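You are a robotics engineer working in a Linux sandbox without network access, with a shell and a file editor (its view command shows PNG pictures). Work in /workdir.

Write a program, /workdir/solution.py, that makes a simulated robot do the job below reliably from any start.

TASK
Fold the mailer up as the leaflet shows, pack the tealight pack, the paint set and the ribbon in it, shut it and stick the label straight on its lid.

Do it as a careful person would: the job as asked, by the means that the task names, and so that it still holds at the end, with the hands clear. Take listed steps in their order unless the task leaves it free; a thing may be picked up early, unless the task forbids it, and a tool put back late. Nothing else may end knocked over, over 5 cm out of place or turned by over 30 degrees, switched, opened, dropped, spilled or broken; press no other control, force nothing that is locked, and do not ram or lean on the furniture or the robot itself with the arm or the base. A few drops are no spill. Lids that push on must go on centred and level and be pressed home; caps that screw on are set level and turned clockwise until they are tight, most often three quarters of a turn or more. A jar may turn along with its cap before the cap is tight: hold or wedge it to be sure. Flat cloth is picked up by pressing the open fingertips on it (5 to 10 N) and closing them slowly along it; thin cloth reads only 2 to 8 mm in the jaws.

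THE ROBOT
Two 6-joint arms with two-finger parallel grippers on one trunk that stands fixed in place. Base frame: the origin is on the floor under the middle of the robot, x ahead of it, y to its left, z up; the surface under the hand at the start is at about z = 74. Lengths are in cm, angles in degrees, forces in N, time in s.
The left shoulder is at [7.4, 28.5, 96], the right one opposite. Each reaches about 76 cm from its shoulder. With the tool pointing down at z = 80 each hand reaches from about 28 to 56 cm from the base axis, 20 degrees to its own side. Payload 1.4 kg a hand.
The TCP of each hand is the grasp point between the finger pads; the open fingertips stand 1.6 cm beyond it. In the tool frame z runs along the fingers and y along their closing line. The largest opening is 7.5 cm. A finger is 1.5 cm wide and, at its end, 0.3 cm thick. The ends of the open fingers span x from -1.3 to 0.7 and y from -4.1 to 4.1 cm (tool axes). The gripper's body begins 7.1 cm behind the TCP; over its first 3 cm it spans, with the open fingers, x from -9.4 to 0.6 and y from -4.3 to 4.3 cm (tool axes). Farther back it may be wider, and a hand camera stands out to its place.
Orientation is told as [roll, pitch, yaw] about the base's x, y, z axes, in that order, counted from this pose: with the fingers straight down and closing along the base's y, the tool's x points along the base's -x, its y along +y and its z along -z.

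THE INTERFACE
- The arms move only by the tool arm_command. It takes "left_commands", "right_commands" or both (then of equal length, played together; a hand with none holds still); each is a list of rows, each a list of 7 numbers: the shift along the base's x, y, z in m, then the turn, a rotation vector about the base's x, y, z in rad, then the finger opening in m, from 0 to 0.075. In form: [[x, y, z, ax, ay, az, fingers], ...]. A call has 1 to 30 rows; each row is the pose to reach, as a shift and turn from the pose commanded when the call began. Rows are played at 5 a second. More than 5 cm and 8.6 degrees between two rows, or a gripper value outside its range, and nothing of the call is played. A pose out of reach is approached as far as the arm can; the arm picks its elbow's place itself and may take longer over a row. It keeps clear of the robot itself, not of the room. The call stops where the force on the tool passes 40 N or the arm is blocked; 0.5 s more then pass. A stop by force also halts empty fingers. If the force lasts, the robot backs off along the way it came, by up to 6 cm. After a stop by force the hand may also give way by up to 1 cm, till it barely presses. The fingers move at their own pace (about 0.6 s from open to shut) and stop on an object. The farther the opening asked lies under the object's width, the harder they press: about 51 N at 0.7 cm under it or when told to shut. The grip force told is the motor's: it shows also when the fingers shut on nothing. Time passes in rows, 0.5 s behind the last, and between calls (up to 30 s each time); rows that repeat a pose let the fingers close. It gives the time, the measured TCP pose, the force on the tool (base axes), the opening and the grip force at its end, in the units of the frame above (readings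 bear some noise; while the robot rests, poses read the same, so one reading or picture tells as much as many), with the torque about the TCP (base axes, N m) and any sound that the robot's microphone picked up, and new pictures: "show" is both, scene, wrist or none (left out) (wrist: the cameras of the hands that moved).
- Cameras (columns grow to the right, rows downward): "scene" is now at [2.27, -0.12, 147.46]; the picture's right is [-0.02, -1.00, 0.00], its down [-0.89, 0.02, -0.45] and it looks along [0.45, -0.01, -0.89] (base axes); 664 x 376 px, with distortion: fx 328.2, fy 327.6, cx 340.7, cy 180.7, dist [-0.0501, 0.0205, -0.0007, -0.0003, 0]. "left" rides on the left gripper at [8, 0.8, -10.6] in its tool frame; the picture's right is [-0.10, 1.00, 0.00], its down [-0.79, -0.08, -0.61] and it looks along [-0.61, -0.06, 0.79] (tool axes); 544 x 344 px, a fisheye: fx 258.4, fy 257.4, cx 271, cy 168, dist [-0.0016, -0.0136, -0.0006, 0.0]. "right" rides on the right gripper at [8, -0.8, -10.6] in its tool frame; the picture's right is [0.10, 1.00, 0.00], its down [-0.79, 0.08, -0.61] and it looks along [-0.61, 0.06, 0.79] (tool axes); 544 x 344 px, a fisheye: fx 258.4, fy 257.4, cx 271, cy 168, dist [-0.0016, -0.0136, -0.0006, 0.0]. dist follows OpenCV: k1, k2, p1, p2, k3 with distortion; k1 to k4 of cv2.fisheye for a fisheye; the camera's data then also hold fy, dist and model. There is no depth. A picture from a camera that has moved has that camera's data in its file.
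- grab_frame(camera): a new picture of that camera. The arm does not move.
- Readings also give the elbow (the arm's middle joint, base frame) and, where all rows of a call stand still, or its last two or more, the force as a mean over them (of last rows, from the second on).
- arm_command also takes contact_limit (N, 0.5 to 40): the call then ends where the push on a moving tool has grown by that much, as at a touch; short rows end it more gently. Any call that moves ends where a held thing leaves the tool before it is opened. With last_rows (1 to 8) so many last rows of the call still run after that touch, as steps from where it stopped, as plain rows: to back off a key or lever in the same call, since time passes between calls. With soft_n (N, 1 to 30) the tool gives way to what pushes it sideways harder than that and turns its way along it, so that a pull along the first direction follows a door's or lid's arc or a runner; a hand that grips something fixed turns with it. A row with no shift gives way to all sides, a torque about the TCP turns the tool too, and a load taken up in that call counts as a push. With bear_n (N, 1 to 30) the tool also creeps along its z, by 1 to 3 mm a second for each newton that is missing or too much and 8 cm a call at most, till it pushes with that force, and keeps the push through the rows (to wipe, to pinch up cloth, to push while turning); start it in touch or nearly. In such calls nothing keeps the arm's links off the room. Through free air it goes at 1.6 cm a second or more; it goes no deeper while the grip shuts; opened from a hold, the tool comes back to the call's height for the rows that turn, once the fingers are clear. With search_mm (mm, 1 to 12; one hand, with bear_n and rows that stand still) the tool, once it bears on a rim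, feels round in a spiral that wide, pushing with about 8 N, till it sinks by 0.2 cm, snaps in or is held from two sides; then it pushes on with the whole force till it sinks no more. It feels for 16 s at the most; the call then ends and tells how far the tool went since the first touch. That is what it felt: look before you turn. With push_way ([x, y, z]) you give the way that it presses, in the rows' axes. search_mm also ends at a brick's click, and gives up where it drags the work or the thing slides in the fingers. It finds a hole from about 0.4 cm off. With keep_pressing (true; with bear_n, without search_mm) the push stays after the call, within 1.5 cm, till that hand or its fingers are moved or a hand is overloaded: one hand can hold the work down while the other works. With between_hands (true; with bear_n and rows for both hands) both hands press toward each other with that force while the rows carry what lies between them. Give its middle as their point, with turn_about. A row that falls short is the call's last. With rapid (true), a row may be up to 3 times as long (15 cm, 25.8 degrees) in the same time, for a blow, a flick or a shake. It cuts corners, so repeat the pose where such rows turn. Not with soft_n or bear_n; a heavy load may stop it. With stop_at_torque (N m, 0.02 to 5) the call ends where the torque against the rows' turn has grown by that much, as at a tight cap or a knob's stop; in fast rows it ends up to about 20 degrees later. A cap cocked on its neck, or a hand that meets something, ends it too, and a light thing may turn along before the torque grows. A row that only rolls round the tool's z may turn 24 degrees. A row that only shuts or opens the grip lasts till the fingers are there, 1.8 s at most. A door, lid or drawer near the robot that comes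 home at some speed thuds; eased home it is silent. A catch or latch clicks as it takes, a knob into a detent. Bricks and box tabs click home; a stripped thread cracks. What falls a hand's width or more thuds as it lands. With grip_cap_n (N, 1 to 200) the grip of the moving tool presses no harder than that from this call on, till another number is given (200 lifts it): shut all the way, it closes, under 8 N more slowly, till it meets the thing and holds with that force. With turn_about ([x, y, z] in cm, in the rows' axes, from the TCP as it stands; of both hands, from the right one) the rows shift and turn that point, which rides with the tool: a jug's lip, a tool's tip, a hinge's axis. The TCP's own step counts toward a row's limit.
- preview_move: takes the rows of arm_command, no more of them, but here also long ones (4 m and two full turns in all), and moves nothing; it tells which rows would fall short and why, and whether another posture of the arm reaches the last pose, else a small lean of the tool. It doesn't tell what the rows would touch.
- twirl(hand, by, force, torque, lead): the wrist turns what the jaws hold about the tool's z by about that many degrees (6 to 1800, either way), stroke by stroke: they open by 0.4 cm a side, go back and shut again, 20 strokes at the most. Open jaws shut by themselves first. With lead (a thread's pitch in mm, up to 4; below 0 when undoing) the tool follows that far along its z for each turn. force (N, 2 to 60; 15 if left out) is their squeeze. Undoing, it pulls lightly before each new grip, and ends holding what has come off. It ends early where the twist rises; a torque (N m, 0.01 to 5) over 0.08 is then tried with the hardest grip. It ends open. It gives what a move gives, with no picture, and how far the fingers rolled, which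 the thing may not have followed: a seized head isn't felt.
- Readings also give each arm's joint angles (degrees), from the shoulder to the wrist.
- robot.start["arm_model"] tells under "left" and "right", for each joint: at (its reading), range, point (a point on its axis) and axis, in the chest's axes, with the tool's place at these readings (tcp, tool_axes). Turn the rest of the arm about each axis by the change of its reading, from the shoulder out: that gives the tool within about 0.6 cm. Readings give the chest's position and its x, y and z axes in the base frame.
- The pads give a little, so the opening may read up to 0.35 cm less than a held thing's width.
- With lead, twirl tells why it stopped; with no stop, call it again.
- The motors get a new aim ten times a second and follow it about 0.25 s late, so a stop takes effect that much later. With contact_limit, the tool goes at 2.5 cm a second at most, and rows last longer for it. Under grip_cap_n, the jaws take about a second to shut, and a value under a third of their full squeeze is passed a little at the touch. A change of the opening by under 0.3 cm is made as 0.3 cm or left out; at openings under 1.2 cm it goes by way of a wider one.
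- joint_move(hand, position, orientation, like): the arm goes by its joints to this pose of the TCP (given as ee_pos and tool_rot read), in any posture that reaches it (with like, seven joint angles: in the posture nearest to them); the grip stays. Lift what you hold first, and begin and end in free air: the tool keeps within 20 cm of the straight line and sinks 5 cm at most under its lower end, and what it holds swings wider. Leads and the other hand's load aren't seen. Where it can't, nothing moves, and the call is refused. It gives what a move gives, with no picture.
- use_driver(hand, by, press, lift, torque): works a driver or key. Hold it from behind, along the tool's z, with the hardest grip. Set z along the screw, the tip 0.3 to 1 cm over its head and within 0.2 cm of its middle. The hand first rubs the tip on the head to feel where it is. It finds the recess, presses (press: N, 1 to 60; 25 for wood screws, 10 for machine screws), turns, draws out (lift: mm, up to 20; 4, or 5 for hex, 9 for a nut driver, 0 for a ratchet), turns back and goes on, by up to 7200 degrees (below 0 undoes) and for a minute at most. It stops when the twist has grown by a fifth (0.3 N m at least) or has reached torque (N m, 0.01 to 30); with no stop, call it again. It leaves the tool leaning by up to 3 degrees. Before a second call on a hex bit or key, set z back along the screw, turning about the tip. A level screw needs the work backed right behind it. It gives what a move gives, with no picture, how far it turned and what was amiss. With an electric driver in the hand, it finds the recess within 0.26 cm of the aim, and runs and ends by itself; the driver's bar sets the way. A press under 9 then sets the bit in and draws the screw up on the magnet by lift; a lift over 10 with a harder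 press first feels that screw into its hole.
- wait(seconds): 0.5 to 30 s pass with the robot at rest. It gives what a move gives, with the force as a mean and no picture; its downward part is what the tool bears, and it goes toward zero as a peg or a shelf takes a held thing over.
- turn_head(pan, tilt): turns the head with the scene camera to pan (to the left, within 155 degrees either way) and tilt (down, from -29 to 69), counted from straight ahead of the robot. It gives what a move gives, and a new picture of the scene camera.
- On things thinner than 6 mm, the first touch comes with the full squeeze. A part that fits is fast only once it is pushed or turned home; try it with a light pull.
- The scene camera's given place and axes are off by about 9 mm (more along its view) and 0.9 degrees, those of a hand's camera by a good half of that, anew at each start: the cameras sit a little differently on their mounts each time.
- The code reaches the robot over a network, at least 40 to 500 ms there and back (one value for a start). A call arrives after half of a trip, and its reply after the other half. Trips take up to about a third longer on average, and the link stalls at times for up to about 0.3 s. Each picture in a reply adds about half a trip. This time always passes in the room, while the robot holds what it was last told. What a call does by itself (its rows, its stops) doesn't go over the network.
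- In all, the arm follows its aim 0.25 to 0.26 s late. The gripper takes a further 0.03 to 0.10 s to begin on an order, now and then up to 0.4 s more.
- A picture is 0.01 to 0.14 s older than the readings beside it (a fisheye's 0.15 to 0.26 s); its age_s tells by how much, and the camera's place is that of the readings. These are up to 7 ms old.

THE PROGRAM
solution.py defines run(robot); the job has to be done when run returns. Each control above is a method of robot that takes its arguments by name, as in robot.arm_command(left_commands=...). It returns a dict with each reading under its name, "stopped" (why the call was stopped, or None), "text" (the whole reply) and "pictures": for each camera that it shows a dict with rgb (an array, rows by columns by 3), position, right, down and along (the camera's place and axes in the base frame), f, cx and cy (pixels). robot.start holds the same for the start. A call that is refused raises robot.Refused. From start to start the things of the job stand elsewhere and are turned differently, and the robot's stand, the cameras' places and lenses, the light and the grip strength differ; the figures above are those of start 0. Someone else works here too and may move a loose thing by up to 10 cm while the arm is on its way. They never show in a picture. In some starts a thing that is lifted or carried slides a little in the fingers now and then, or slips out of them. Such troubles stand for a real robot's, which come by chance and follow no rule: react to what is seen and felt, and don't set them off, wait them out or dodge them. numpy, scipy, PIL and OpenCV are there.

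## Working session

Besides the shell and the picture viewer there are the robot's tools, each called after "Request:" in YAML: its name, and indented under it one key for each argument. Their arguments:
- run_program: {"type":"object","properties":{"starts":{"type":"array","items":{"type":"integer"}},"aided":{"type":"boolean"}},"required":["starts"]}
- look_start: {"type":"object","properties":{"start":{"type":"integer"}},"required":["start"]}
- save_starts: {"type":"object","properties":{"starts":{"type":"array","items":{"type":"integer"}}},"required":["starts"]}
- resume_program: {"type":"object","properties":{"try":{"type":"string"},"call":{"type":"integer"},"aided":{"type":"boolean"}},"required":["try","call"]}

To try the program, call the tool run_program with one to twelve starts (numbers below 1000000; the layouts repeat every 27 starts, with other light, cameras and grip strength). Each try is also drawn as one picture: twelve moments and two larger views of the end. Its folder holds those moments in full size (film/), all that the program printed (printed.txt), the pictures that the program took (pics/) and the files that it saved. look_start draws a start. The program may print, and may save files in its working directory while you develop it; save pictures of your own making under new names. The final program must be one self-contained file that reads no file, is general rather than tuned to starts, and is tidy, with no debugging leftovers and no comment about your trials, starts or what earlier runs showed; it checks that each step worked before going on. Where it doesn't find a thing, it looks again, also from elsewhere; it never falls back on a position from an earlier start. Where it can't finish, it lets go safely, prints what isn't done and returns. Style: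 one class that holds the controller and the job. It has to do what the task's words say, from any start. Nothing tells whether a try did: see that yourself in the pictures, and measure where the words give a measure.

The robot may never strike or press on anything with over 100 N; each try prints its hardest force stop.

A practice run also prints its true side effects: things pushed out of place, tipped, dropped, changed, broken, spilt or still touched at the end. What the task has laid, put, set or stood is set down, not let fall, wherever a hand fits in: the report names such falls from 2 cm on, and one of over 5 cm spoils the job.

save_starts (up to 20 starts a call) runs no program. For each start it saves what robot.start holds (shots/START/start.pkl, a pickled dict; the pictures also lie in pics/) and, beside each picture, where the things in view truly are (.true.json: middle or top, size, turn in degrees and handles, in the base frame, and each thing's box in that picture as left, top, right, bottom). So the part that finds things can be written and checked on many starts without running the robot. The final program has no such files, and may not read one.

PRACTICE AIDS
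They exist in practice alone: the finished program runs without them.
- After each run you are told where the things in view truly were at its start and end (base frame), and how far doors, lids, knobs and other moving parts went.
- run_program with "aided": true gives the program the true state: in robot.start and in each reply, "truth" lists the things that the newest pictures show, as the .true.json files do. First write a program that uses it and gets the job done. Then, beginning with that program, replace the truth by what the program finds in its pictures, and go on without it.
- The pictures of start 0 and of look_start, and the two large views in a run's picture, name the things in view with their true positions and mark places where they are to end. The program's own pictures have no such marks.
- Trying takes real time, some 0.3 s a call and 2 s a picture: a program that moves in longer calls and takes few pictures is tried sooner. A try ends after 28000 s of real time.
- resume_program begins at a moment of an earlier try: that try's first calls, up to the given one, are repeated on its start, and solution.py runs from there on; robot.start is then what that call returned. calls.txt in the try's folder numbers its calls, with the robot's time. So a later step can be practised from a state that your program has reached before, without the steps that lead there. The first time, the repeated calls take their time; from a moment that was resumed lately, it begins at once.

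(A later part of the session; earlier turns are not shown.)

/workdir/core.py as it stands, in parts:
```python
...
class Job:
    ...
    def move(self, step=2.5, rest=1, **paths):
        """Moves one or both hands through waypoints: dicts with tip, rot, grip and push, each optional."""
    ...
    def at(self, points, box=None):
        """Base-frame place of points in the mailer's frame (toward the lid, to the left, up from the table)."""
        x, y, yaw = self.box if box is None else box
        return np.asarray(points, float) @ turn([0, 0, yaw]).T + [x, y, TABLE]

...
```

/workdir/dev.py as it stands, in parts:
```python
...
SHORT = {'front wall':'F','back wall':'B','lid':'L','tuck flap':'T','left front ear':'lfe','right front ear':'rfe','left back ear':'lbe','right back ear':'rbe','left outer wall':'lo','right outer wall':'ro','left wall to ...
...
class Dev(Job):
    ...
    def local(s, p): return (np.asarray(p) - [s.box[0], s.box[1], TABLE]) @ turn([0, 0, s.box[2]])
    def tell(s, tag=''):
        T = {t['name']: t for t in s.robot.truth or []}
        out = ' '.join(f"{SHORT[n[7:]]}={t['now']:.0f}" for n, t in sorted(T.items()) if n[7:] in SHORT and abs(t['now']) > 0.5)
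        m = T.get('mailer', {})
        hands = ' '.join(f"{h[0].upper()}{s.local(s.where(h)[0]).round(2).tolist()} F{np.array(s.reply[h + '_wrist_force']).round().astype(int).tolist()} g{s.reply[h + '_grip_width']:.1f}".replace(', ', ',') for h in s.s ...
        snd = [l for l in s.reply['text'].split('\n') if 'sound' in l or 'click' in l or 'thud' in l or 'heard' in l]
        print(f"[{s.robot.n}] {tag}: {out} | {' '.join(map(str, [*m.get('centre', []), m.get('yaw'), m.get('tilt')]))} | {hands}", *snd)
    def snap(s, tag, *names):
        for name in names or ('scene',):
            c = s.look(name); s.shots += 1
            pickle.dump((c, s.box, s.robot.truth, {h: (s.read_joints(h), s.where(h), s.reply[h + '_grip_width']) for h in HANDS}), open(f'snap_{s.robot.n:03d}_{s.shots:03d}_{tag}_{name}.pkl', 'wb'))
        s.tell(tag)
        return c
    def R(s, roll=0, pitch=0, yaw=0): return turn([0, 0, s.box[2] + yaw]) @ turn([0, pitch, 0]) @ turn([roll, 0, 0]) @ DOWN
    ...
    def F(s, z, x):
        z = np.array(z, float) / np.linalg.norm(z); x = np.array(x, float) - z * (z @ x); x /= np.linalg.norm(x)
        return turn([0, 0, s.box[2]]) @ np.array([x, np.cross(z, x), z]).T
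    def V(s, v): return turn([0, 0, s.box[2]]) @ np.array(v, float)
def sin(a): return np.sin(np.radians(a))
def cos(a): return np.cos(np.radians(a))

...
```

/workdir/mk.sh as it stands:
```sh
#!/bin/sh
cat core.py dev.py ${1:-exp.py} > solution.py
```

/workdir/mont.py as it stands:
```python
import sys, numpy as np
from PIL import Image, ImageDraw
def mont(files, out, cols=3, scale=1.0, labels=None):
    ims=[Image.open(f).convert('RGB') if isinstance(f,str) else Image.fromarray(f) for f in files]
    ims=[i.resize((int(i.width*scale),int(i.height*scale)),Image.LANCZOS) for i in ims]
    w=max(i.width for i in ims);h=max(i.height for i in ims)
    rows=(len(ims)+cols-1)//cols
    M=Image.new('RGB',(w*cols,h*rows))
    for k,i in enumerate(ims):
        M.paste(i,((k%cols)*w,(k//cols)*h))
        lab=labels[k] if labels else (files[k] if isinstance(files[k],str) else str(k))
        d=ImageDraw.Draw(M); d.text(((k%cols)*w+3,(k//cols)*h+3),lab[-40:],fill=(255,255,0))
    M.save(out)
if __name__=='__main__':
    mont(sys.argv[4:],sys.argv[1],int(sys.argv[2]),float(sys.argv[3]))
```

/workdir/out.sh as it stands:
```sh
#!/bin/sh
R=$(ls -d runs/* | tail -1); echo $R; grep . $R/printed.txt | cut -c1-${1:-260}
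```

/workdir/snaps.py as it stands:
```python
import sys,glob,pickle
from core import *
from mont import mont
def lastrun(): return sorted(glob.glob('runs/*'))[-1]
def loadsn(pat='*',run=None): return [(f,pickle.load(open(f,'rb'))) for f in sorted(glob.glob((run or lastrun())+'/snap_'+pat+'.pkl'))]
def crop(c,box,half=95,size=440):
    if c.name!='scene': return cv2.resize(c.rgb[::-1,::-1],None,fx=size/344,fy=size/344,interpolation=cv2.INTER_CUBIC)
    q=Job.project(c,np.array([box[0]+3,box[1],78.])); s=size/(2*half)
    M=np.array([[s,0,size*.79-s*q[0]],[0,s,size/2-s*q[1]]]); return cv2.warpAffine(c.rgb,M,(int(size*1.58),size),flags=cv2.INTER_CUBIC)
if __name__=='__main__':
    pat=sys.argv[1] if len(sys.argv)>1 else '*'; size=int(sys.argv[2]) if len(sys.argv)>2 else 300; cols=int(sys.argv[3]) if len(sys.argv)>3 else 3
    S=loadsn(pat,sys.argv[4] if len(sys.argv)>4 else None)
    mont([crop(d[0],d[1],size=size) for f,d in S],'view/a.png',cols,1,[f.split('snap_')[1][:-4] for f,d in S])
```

Request:
resume_program:
  try: "009_start5"
  call: 20
  aided: true

```text
start 5: the program ran to its end; ended at 141 s after 32 calls; force stops 0; side effects: parcel is still touched; picture: runs/010_start5/film.png
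truly, at the start (base frame, cm): mailer middle [42.6, -3.6, 74.1], turned -86.0 degrees; tealight pack middle [42.2, -40.5, 75.9], turned -73.0 degrees; mailer inside top [43.0, -3.6, 74.3], turned -86.0 degrees; paint set middle [50.9, -38.3, 75.9], turned -80.0 degrees; ribbon middle [59.6, -36.1, 75.8], turned -76.0 degrees; label middle [54.5, 31.0, 81.5], turned -90.0 degrees; mailer left front ear middle [33.0, 7.7, 74.1], turned to -0.0 degrees (shut 90.0, open 0.0); mailer front wall middle [33.8, -4.3, 74.1], turned to -0.0 degrees (shut 90.0, open 0.0); mailer left outer wall middle [41.6, 9.4, 74.1], turned to -0.0 degrees (shut 90.0, open 0.0); mailer left wall top middle [41.3, 12.8, 74.1], turned to 0.0 degrees (shut 90.0, open 0.0); mailer left inner wall middle [41.0, 16.3, 74.1], turned to 0.0 degrees (shut 90.0, open 0.0); mailer left back ear middle [50.3, 9.0, 74.1], turned to 0.0 degrees (shut 90.0, open 0.0); mailer right front ear middle [34.9, -16.2, 74.1], turned to -0.0 degrees (shut 90.0, open 0.0); mailer back wall middle [51.4, -2.9, 74.1], turned to -0.0 degrees (shut 90.0, open 0.0); mailer right outer wall middle [43.6, -16.6, 74.1], turned to -0.0 degrees (shut 90.0, open 0.0); mailer right wall top middle [43.8, -20.0, 74.1], turned to 0.0 degrees (shut 90.0, open 0.0)
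truly, at the end (base frame, cm): mailer middle [42.6, -3.6, 74.1], turned -86.0 degrees; mailer inside top [43.0, -3.6, 74.3], turned -86.0 degrees; ribbon middle [59.6, -36.1, 75.8], turned -76.0 degrees; mailer left outer wall middle [41.6, 9.4, 74.2], turned to 0.0 degrees (shut 90.0, open 0.0); mailer front wall middle [33.8, -4.3, 74.1], turned to -0.0 degrees (shut 90.0, open 0.0); mailer left back ear middle [50.3, 9.0, 74.2], turned to 0.0 degrees (shut 90.0, open 0.0); mailer left wall top middle [41.3, 12.8, 74.2], turned to -0.0 degrees (shut 90.0, open 0.0); mailer right front ear middle [34.9, -16.2, 74.2], turned to -0.0 degrees (shut 90.0, open 0.0); mailer back wall middle [51.4, -2.9, 74.1], turned to 0.0 degrees (shut 90.0, open 0.0); mailer left front ear middle [33.0, 7.7, 74.1], turned to 0.0 degrees (shut 90.0, open 0.0); mailer left inner wall middle [41.1, 16.2, 74.2], turned to -0.0 degrees (shut 90.0, open 0.0); mailer right outer wall middle [43.6, -16.6, 74.2], turned to -0.0 degrees (shut 90.0, open 0.0); mailer left lid wing middle [59.2, 8.7, 74.2], turned to 0.0 degrees (shut 90.0, open 0.0); mailer right wall top middle [43.9, -20.0, 74.2], turned to -0.0 degrees (shut 90.0, open 0.0); mailer lid middle [60.0, -2.3, 74.1], turned to -0.0 degrees (shut 90.0, open 0.0); mailer right inner wall middle [44.1, -23.5, 74.2], turned to 0.0 degrees (shut 90.0, open 0.0)
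truly, parts that move: mailer left front ear turns from 90 (shut) to 0 (open) degrees: -0 at the start, -0 to -0 on the way, 0 at the end; mailer front wall turns from 90 (shut) to 0 (open) degrees: -0 at the start, -0 to -0 on the way, -0 at the end; mailer left outer wall turns from 90 (shut) to 0 (open) degrees: -0 at the start, -0 to -0 on the way, 0 at the end; mailer left wall top turns from 90 (shut) to 0 (open) degrees: 0 at the start, 0 to 0 on the way, -0 at the end; mailer left inner wall turns from 90 (shut) to 0 (open) degrees: 0 at the start, 0 to 0 on the way, -0 at the end; mailer left back ear turns from 90 (shut) to 0 (open) degrees: 0 at the start, 0 to 0 on the way, 0 at the end; mailer right front ear turns from 90 (shut) to 0 (open) degrees: -0 at the start, -0 to -0 on the way, -0 at the end; mailer back wall turns from 90 (shut) to 0 (open) degrees: -0 at the start, -0 to -0 on the way, 0 at the end
```

```bash
cd /workdir; ./out.sh 200; python3 snaps.py '*' 240 4
```

```text
runs/010_start5
[24] hold:  | 42.6 -3.6 74.1 -86.0 0 | L[1.61,7.3,0.14] F[0,1,17] g0.0 R[-13.2,-4.17,0.27] F[-1,0,1] g0.0
[25] pushed:  | 42.6 -3.6 74.1 -86.0 0 | R[-8.93,-2.63,1.63] F[0,0,0] g0.0
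[26] a3:  | 42.6 -3.6 74.1 -86.0 0 | R[-8.67,-2.43,2.46] F[0,0,0] g0.0
[27] a6:  | 42.6 -3.6 74.1 -86.0 0 | R[-8.59,-2.39,2.73] F[-1,0,-1] g0.0
[28] a10:  | 42.6 -3.6 74.1 -86.0 0 | R[-8.57,-2.36,3.2] F[0,-2,0] g0.0
[29] a15:  | 42.6 -3.6 74.1 -86.0 0 | R[-8.39,-2.42,3.7] F[0,0,-1] g0.0
[30] a20:  | 42.6 -3.6 74.1 -86.0 0 | R[-8.23,-2.49,4.28] F[1,0,-1] g0.0
[31] a20:  | 42.6 -3.6 74.1 -86.0 0 | R[-8.23,-2.49,4.28] F[1,0,-1] g0.0
[32] under:  | 42.6 -3.6 74.1 -86.0 0 | R[-10.1,-3.69,1.85] F[-1,0,1] g0.0
[34] a60:  | 42.6 -3.6 74.1 -86.0 0 | R[-8.17,-3.95,4.43] F[-1,0,-1] g0.0
[36] back20:  | 42.6 -3.6 74.1 -86.0 0 | R[-10.42,-4.18,1.73] F[1,0,1] g0.0
[38] a90:  | 42.6 -3.6 74.1 -86.0 0 | R[-5.73,-4.12,5.06] F[-1,-1,0] g0.0
[40] back:  | 42.6 -3.6 74.1 -86.0 0 | R[-10.04,-4.21,2.55] F[0,1,1] g0.0
[42] a120:  | 42.6 -3.6 74.1 -86.0 0 | R[-3.2,-4.01,4.38] F[-2,0,0] g0.0
[44] back:  | 42.6 -3.6 74.1 -86.0 0 | R[-10.11,-4.16,2.4] F[-1,0,0] g0.0
[46] a140:  | 42.6 -3.6 74.1 -86.0 0 | R[-1.95,-4.05,3.2] F[-4,-1,0] g0.0
[48] back:  | 42.6 -3.6 74.1 -86.0 0 | R[-10.02,-4.16,2.43] F[0,-1,1] g0.0
[49] wait:  | 42.6 -3.6 74.1 -86.0 0 | R[-10.11,-4.2,2.36] F[1,0,0] g0.0
[50] wait:  | 42.6 -3.6 74.1 -86.0 0 | R[-10.17,-4.24,2.31] F[0,0,0] g0.0
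[52] end:  | 42.6 -3.6 74.1 -86.0 0 | R[-10.17,-4.24,2.31] F[0,0,0] g0.0
```

```bash
cd /workdir; python3 - <<'EOF'
s=open('dev.py').read()
s=s.replace("    def V(s, v)","""    def ang(s, key):
        return next((t['now'] for t in s.robot.truth if SHORT.get(t['name'][7:]) == key), None)
    def V(s, v)""")
open('dev.py','w').write(s)
EOF
cat > exp.py <<'EOF'
def exp(robot):
    j = Dev(robot, '/workdir/st/cal5.pkl')
    G = 3.0; R = j.F([.4, 0, -1], [0, -1, 0]); off = R[:, 1] * G / 2 * np.sign(R[2, 1])
    P = lambda u, z, **k: dict(tip=j.at([u, -7.5, z]) + off, **k)
    print('off', j.local(j.at([0,0,0]) + off))
    j.move(left=dict(tip=j.at([2, 7, 3]), rot=j.F([0, -.6, -1], [0, 1, 0]), grip=0), right=P(-13.5, 3, rot=R, grip=G))
    j.move(left=dict(tip=j.at([2, 7, 0.3])), right=P(-12.8, 0.5))
    j.move(left=dict(push=[0, 0, -15])); j.snap('hold'); j.show = ['right']
    arc = lambda a, r, **k: P(-5.62 - r * cos(a), .0 + r * sin(a), **k)
    j.move(right=[P(-12.6, -0.1), P(-11.4, -0.1, step=.4)]); j.tell('touch')
    j.move(right=P(-11.85, -0.1, push=j.V([7, 0, 0]))); j.snap('pushed', 'right')
    for a in (2, 4, 6, 10, 15, 20): j.move(right=arc(a, 6.25)); j.tell('a%d' % a)
    j.snap('a20', 'right')
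    if j.ang('F') < 8: return
    j.move(right=arc(20, 5.0, push=[0, 0, 0])); j.tell('under')
    j.move(right=[arc(a, 5.0) for a in range(30, 61, 10)]); j.snap('a60', 'right')
    j.move(right=[arc(a, 5.0) for a in (50, 40, 30, 20)]); j.snap('back20', 'right')
    j.move(right=[arc(20, 8), arc(10, 8), dict(tip=j.at([-13, -7.5, 1]), grip=0)]); off = 0; j.tell('free')
    for top in (90, 120, 140):
        j.move(right=[arc(a, 5.0) for a in range(10, top + 1, 10)]); j.snap('a%d' % top, 'right')
        j.move(right=[arc(a, 5.0) for a in range(top, 9, -10)]); j.snap('back', 'right')
    for i in range(2):
        j.reply = j.robot.wait(seconds=15); j.tell('wait')
    j.snap('end', 'scene', 'left')
EOF
./mk.sh
```

```text
(no output)
```

Request:
resume_program:
  try: "009_start5"
  call: 20
  aided: true

```text
start 5: the program ran to its end; ended at 84 s after 14 calls; force stops 0; side effects: parcel is still touched; picture: runs/011_start5/film.png
truly, at the start (base frame, cm): mailer middle [42.6, -3.6, 74.1], turned -86.0 degrees; tealight pack middle [42.2, -40.5, 75.9], turned -73.0 degrees; mailer inside top [43.0, -3.6, 74.3], turned -86.0 degrees; paint set middle [50.9, -38.3, 75.9], turned -80.0 degrees; ribbon middle [59.6, -36.1, 75.8], turned -76.0 degrees; label middle [54.5, 31.0, 81.5], turned -90.0 degrees; mailer left front ear middle [33.0, 7.7, 74.1], turned to -0.0 degrees (shut 90.0, open 0.0); mailer front wall middle [33.8, -4.3, 74.1], turned to -0.0 degrees (shut 90.0, open 0.0); mailer left outer wall middle [41.6, 9.4, 74.1], turned to -0.0 degrees (shut 90.0, open 0.0); mailer left wall top middle [41.3, 12.8, 74.1], turned to 0.0 degrees (shut 90.0, open 0.0); mailer left inner wall middle [41.0, 16.3, 74.1], turned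 to 0.0 degrees (shut 90.0, open 0.0); mailer left back ear middle [50.3, 9.0, 74.1], turned to 0.0 degrees (shut 90.0, open 0.0); mailer right front ear middle [34.9, -16.2, 74.1], turned to -0.0 degrees (shut 90.0, open 0.0); mailer back wall middle [51.4, -2.9, 74.1], turned to -0.0 degrees (shut 90.0, open 0.0); mailer right outer wall middle [43.6, -16.6, 74.1], turned to -0.0 degrees (shut 90.0, open 0.0); mailer right wall top middle [43.8, -20.0, 74.1], turned to 0.0 degrees (shut 90.0, open 0.0)
truly, at the end (base frame, cm): mailer middle [43.0, -3.7, 74.1], turned -83.0 degrees; mailer inside top [43.4, -3.6, 74.3], turned -83.0 degrees; paint set middle [50.9, -38.3, 75.9], turned -80.0 degrees; ribbon middle [59.6, -36.1, 75.8], turned -76.0 degrees; label middle [54.5, 31.0, 81.5], turned -90.0 degrees; mailer left outer wall middle [41.5, 9.2, 74.2], turned to 0.0 degrees (shut 90.0, open 0.0); mailer left back ear middle [50.2, 9.3, 74.2], turned to 0.0 degrees (shut 90.0, open 0.0); mailer front wall middle [34.3, -4.7, 74.2], turned to 0.2 degrees (shut 90.0, open 0.0); mailer left wall top middle [41.0, 12.7, 74.2], turned to -0.0 degrees (shut 90.0, open 0.0); mailer right front ear middle [35.9, -16.6, 74.2], turned to 0.0 degrees (shut 90.0, open 0.0); mailer back wall middle [51.8, -2.6, 74.2], turned to 0.0 degrees (shut 90.0, open 0.0); mailer left front ear middle [33.0, 7.2, 74.2], turned to 0.0 degrees (shut 90.0, open 0.0); mailer left inner wall middle [40.6, 16.1, 74.2], turned to -0.0 degrees (shut 90.0, open 0.0); mailer right outer wall middle [44.6, -16.6, 74.2], turned to 0.0 degrees (shut 90.0, open 0.0); mailer right wall top middle [45.0, -20.1, 74.2], turned to -0.0 degrees (shut 90.0, open 0.0); mailer left lid wing middle [59.1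, 9.4, 74.2], turned to 0.0 degrees (shut 90.0, open 0.0)
truly, parts that move: mailer left front ear turns from 90 (shut) to 0 (open) degrees: -0 at the start, -0 to -0 on the way, 0 at the end; mailer front wall turns from 90 (shut) to 0 (open) degrees: -0 at the start, -0 to 0.2 on the way, 0.2 at the end; mailer left outer wall turns from 90 (shut) to 0 (open) degrees: -0 at the start, -0 to -0 on the way, 0 at the end; mailer left wall top turns from 90 (shut) to 0 (open) degrees: 0 at the start, 0 to 0 on the way, -0 at the end; mailer left inner wall turns from 90 (shut) to 0 (open) degrees: 0 at the start, 0 to 0 on the way, -0 at the end; mailer left back ear turns from 90 (shut) to 0 (open) degrees: 0 at the start, 0 to 0 on the way, 0 at the end; mailer right front ear turns from 90 (shut) to 0 (open) degrees: -0 at the start, -0 to -0 on the way, 0 at the end; mailer back wall turns from 90 (shut) to 0 (open) degrees: -0 at the start, -0 to -0 on the way, 0 at the end
```

```bash
cd /workdir; ./out.sh 200; python3 snaps.py '*' 240 4
```

```text
runs/011_start5
off [1.39 0.   0.56]
[24] hold:  | 42.6 -3.6 74.1 -86.0 0 | L[1.58,7.32,0.15] F[0,1,16] g0.0 R[-11.34,-7.45,1.14] F[-1,0,0] g3.0
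[25] touch:  | 42.6 -3.6 74.1 -86.0 0 | R[-10.31,-7.67,0.37] F[-1,-2,0] g3.0
[27] pushed:  | 43.0 -3.7 74.1 -83.0 0 | R[-7.12,-6.07,2.25] F[0,0,0] g3.0
[28] a2:  | 43.0 -3.7 74.1 -83.0 0 | R[-6.93,-5.92,2.66] F[0,1,0] g3.0
[29] a4:  | 43.0 -3.7 74.1 -83.0 0 | R[-6.69,-5.78,3.12] F[0,0,0] g3.0
[30] a6:  | 43.0 -3.7 74.1 -83.0 0 | R[-6.29,-5.48,3.49] F[0,0,0] g3.0
[31] a10:  | 43.0 -3.7 74.1 -83.0 0 | R[-6.16,-5.48,4.06] F[0,0,0] g3.0
[32] a15:  | 43.0 -3.7 74.1 -83.0 0 | R[-6.29,-5.84,4.38] F[0,0,-1] g3.0
[33] a20:  | 43.0 -3.7 74.1 -83.0 0 | R[-6.14,-5.76,4.87] F[1,0,0] g3.0
[34] a20:  | 43.0 -3.7 74.1 -83.0 0 | R[-6.14,-5.76,4.87] F[1,0,0] g3.0
```

```bash
cd /workdir; python3 - <<'EOF'
s=open('exp.py').read()
s=s.replace("j.F([.4, 0, -1]","j.F([.5, 0, -1]").replace("[u, -7.5, z]","[u, -3, z]")
s=s.replace("j.at([2, 7, 3]), rot=j.F([0, -.6, -1], [0, 1, 0]), grip=0)","j.at([4.5, 0, 3]), rot=j.F([.1, -.6, -1], [0, 1, 0]), grip=0)").replace("j.at([2, 7, 0.3])","j.at([4.5, 0, 0.3])")
s=s.replace("j.move(right=[P(-12.6, -0.1), P(-11.4, -0.1, step=.4)]); j.tell('touch')","j.move(right=[P(-12.6, -1.2), P(-11.0, -1.2, step=.4)]); j.tell('touch')")
s=s.replace("j.move(right=P(-11.85, -0.1, push=j.V([7, 0, 0]))); j.snap('pushed', 'right')","j.snap('pushed', 'right')")
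s=s.replace("for a in (2, 4, 6, 10, 15, 20): j.move(right=arc(a, 6.25))","for a in (-8, -4, 0, 5, 10, 15, 20): j.move(right=arc(a, 5.0))")
open('exp.py','w').write(s)
EOF
./mk.sh
```

```text
(no output)
```

Request:
resume_program:
  try: "009_start5"
  call: 20
  aided: true

```text
start 5: the program ran to its end; ended at 84 s after 13 calls; force stops 1, the hardest at 40 N; side effects: parcel is still touched; picture: runs/012_start5/film.png
truly, at the start (base frame, cm): mailer middle [42.6, -3.6, 74.1], turned -86.0 degrees; tealight pack middle [42.2, -40.5, 75.9], turned -73.0 degrees; mailer inside top [43.0, -3.6, 74.3], turned -86.0 degrees; paint set middle [50.9, -38.3, 75.9], turned -80.0 degrees; ribbon middle [59.6, -36.1, 75.8], turned -76.0 degrees; label middle [54.5, 31.0, 81.5], turned -90.0 degrees; mailer left front ear middle [33.0, 7.7, 74.1], turned to -0.0 degrees (shut 90.0, open 0.0); mailer front wall middle [33.8, -4.3, 74.1], turned to -0.0 degrees (shut 90.0, open 0.0); mailer left outer wall middle [41.6, 9.4, 74.1], turned to -0.0 degrees (shut 90.0, open 0.0); mailer left wall top middle [41.3, 12.8, 74.1], turned to 0.0 degrees (shut 90.0, open 0.0); mailer left inner wall middle [41.0, 16.3, 74.1], turned to 0.0 degrees (shut 90.0, open 0.0); mailer left back ear middle [50.3, 9.0, 74.1], turned to 0.0 degrees (shut 90.0, open 0.0); mailer right front ear middle [34.9, -16.2, 74.1], turned to -0.0 degrees (shut 90.0, open 0.0); mailer back wall middle [51.4, -2.9, 74.1], turned to -0.0 degrees (shut 90.0, open 0.0); mailer right outer wall middle [43.6, -16.6, 74.1], turned to -0.0 degrees (shut 90.0, open 0.0); mailer right wall top middle [43.8, -20.0, 74.1], turned to 0.0 degrees (shut 90.0, open 0.0)
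truly, at the end (base frame, cm): mailer middle [42.6, -3.6, 74.1], turned -86.0 degrees; tealight pack middle [42.2, -40.5, 75.9], turned -73.0 degrees; mailer inside top [43.0, -3.6, 74.3], turned -86.0 degrees; paint set middle [50.9, -38.3, 75.9], turned -80.0 degrees; ribbon middle [59.6, -36.1, 75.8], turned -76.0 degrees; label middle [54.5, 31.0, 81.5], turned -90.0 degrees; mailer back wall middle [51.4, -2.9, 74.1], turned to -0.0 degrees (shut 90.0, open 0.0); mailer front wall middle [33.8, -4.3, 74.2], turned to 0.2 degrees (shut 90.0, open 0.0); mailer right front ear middle [34.9, -16.3, 74.2], turned to -0.0 degrees (shut 90.0, open 0.0); mailer left back ear middle [50.3, 9.0, 74.2], turned to 0.0 degrees (shut 90.0, open 0.0); mailer left outer wall middle [41.6, 9.3, 74.2], turned to 0.0 degrees (shut 90.0, open 0.0); mailer lid middle [60.0, -2.3, 74.2], turned to 0.1 degrees (shut 90.0, open 0.0); mailer right back ear middle [52.2, -14.9, 74.2], turned to 0.0 degrees (shut 90.0, open 0.0); mailer right outer wall middle [43.6, -16.6, 74.2], turned to 0.1 degrees (shut 90.0, open 0.0); mailer left front ear middle [33.0, 7.7, 74.2], turned to -0.0 degrees (shut 90.0, open 0.0); mailer left wall top middle [41.3, 12.8, 74.2], turned to -0.0 degrees (shut 90.0, open 0.0)
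truly, parts that move: mailer left front ear turns from 90 (shut) to 0 (open) degrees: -0 at the start, -0 to -0 on the way, -0 at the end; mailer front wall turns from 90 (shut) to 0 (open) degrees: -0 at the start, -0 to 6.3 on the way, 0.2 at the end; mailer left outer wall turns from 90 (shut) to 0 (open) degrees: -0 at the start, -0 to -0 on the way, 0 at the end; mailer left wall top turns from 90 (shut) to 0 (open) degrees: 0 at the start, 0 to 0 on the way, -0 at the end; mailer left inner wall turns from 90 (shut) to 0 (open) degrees: 0 at the start, 0 to 0 on the way, 0 at the end; mailer left back ear turns from 90 (shut) to 0 (open) degrees: 0 at the start, 0 to 0 on the way, 0 at the end; mailer right front ear turns from 90 (shut) to 0 (open) degrees: -0 at the start, -0 to -0 on the way, -0 at the end; mailer back wall turns from 90 (shut) to 0 (open) degrees: -0 at the start, -0 to 0.8 on the way, -0 at the end
```

```bash
cd /workdir; ./out.sh 200; python3 snaps.py '*' 240 4
```

```text
runs/012_start5
off [1.34 0.   0.67]
[24] hold:  | 42.6 -3.6 74.1 -86.0 0 | L[3.95,0.27,0.06] F[0,1,16] g0.0 R[-11.42,-2.91,1.26] F[0,0,0] g3.0
[25] touch:  | 42.6 -3.6 74.1 -86.0 0 | R[-9.89,-3.03,-0.63] F[-1,-1,0] g3.0
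[26] pushed:  | 42.6 -3.6 74.1 -86.0 0 | R[-9.89,-3.03,-0.63] F[-1,-1,0] g3.0
[27] a-8: F=1 | 42.6 -3.6 74.1 -86.0 0 | R[-9.83,-3.01,-0.45] F[-1,1,-1] g3.0
[28] a-4: F=4 | 42.6 -3.6 74.2 -86.0 0 | R[-9.83,-3.01,-0.16] F[-1,1,-1] g3.0
[29] a0: F=5 | 42.6 -3.6 74.2 -86.0 0 | R[-9.94,-3.09,0.15] F[-1,-1,-2] g3.0
[30] a5: F=6 | 42.6 -3.6 74.2 -86.0 0 | R[-10.0,-3.08,0.48] F[-1,1,-3] g3.0
[31] a10: F=6 | 42.6 -3.6 74.2 -86.0 1 | R[-10.1,-3.15,0.88] F[0,-1,-3] g3.0
[32] a15: B=1 F=6 | 42.6 -3.6 74.2 -86.0 1 | R[-10.17,-3.23,1.21] F[-2,0,-2] g3.0
 0, 5, 10, 15, 20): j.move(right=arc(a, 5.0)); j.tell('a%d' % a)
                                         ~~~~~~^^^^^^^^^^^^^^^^^^^
  File "solution.py", line 165, in move
    return self.play({hand: poses + poses[-1:] * rest for hand, poses in rows.items()}, **options)
           ~~~~~~~~~^^^^^^^^^^^^^^^^^^^^^^^^^^^^^^^^^^^^^^^^^^^^^^^^^^^^^^^^^^^^^^^^^^^^^^^^^^^^^^
  File "solution.py", line 180, in play
    raise Failed(f"{self.reply['stopped']} {[l for l in self.reply['text'].splitlines() if 'short' in l]}")
<run_path>.Failed: stopped in row 2 (left hand): the force on the tool passed its limit at 40 N (the readings are from after the stop); the commanded pose is now the measured one []
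```

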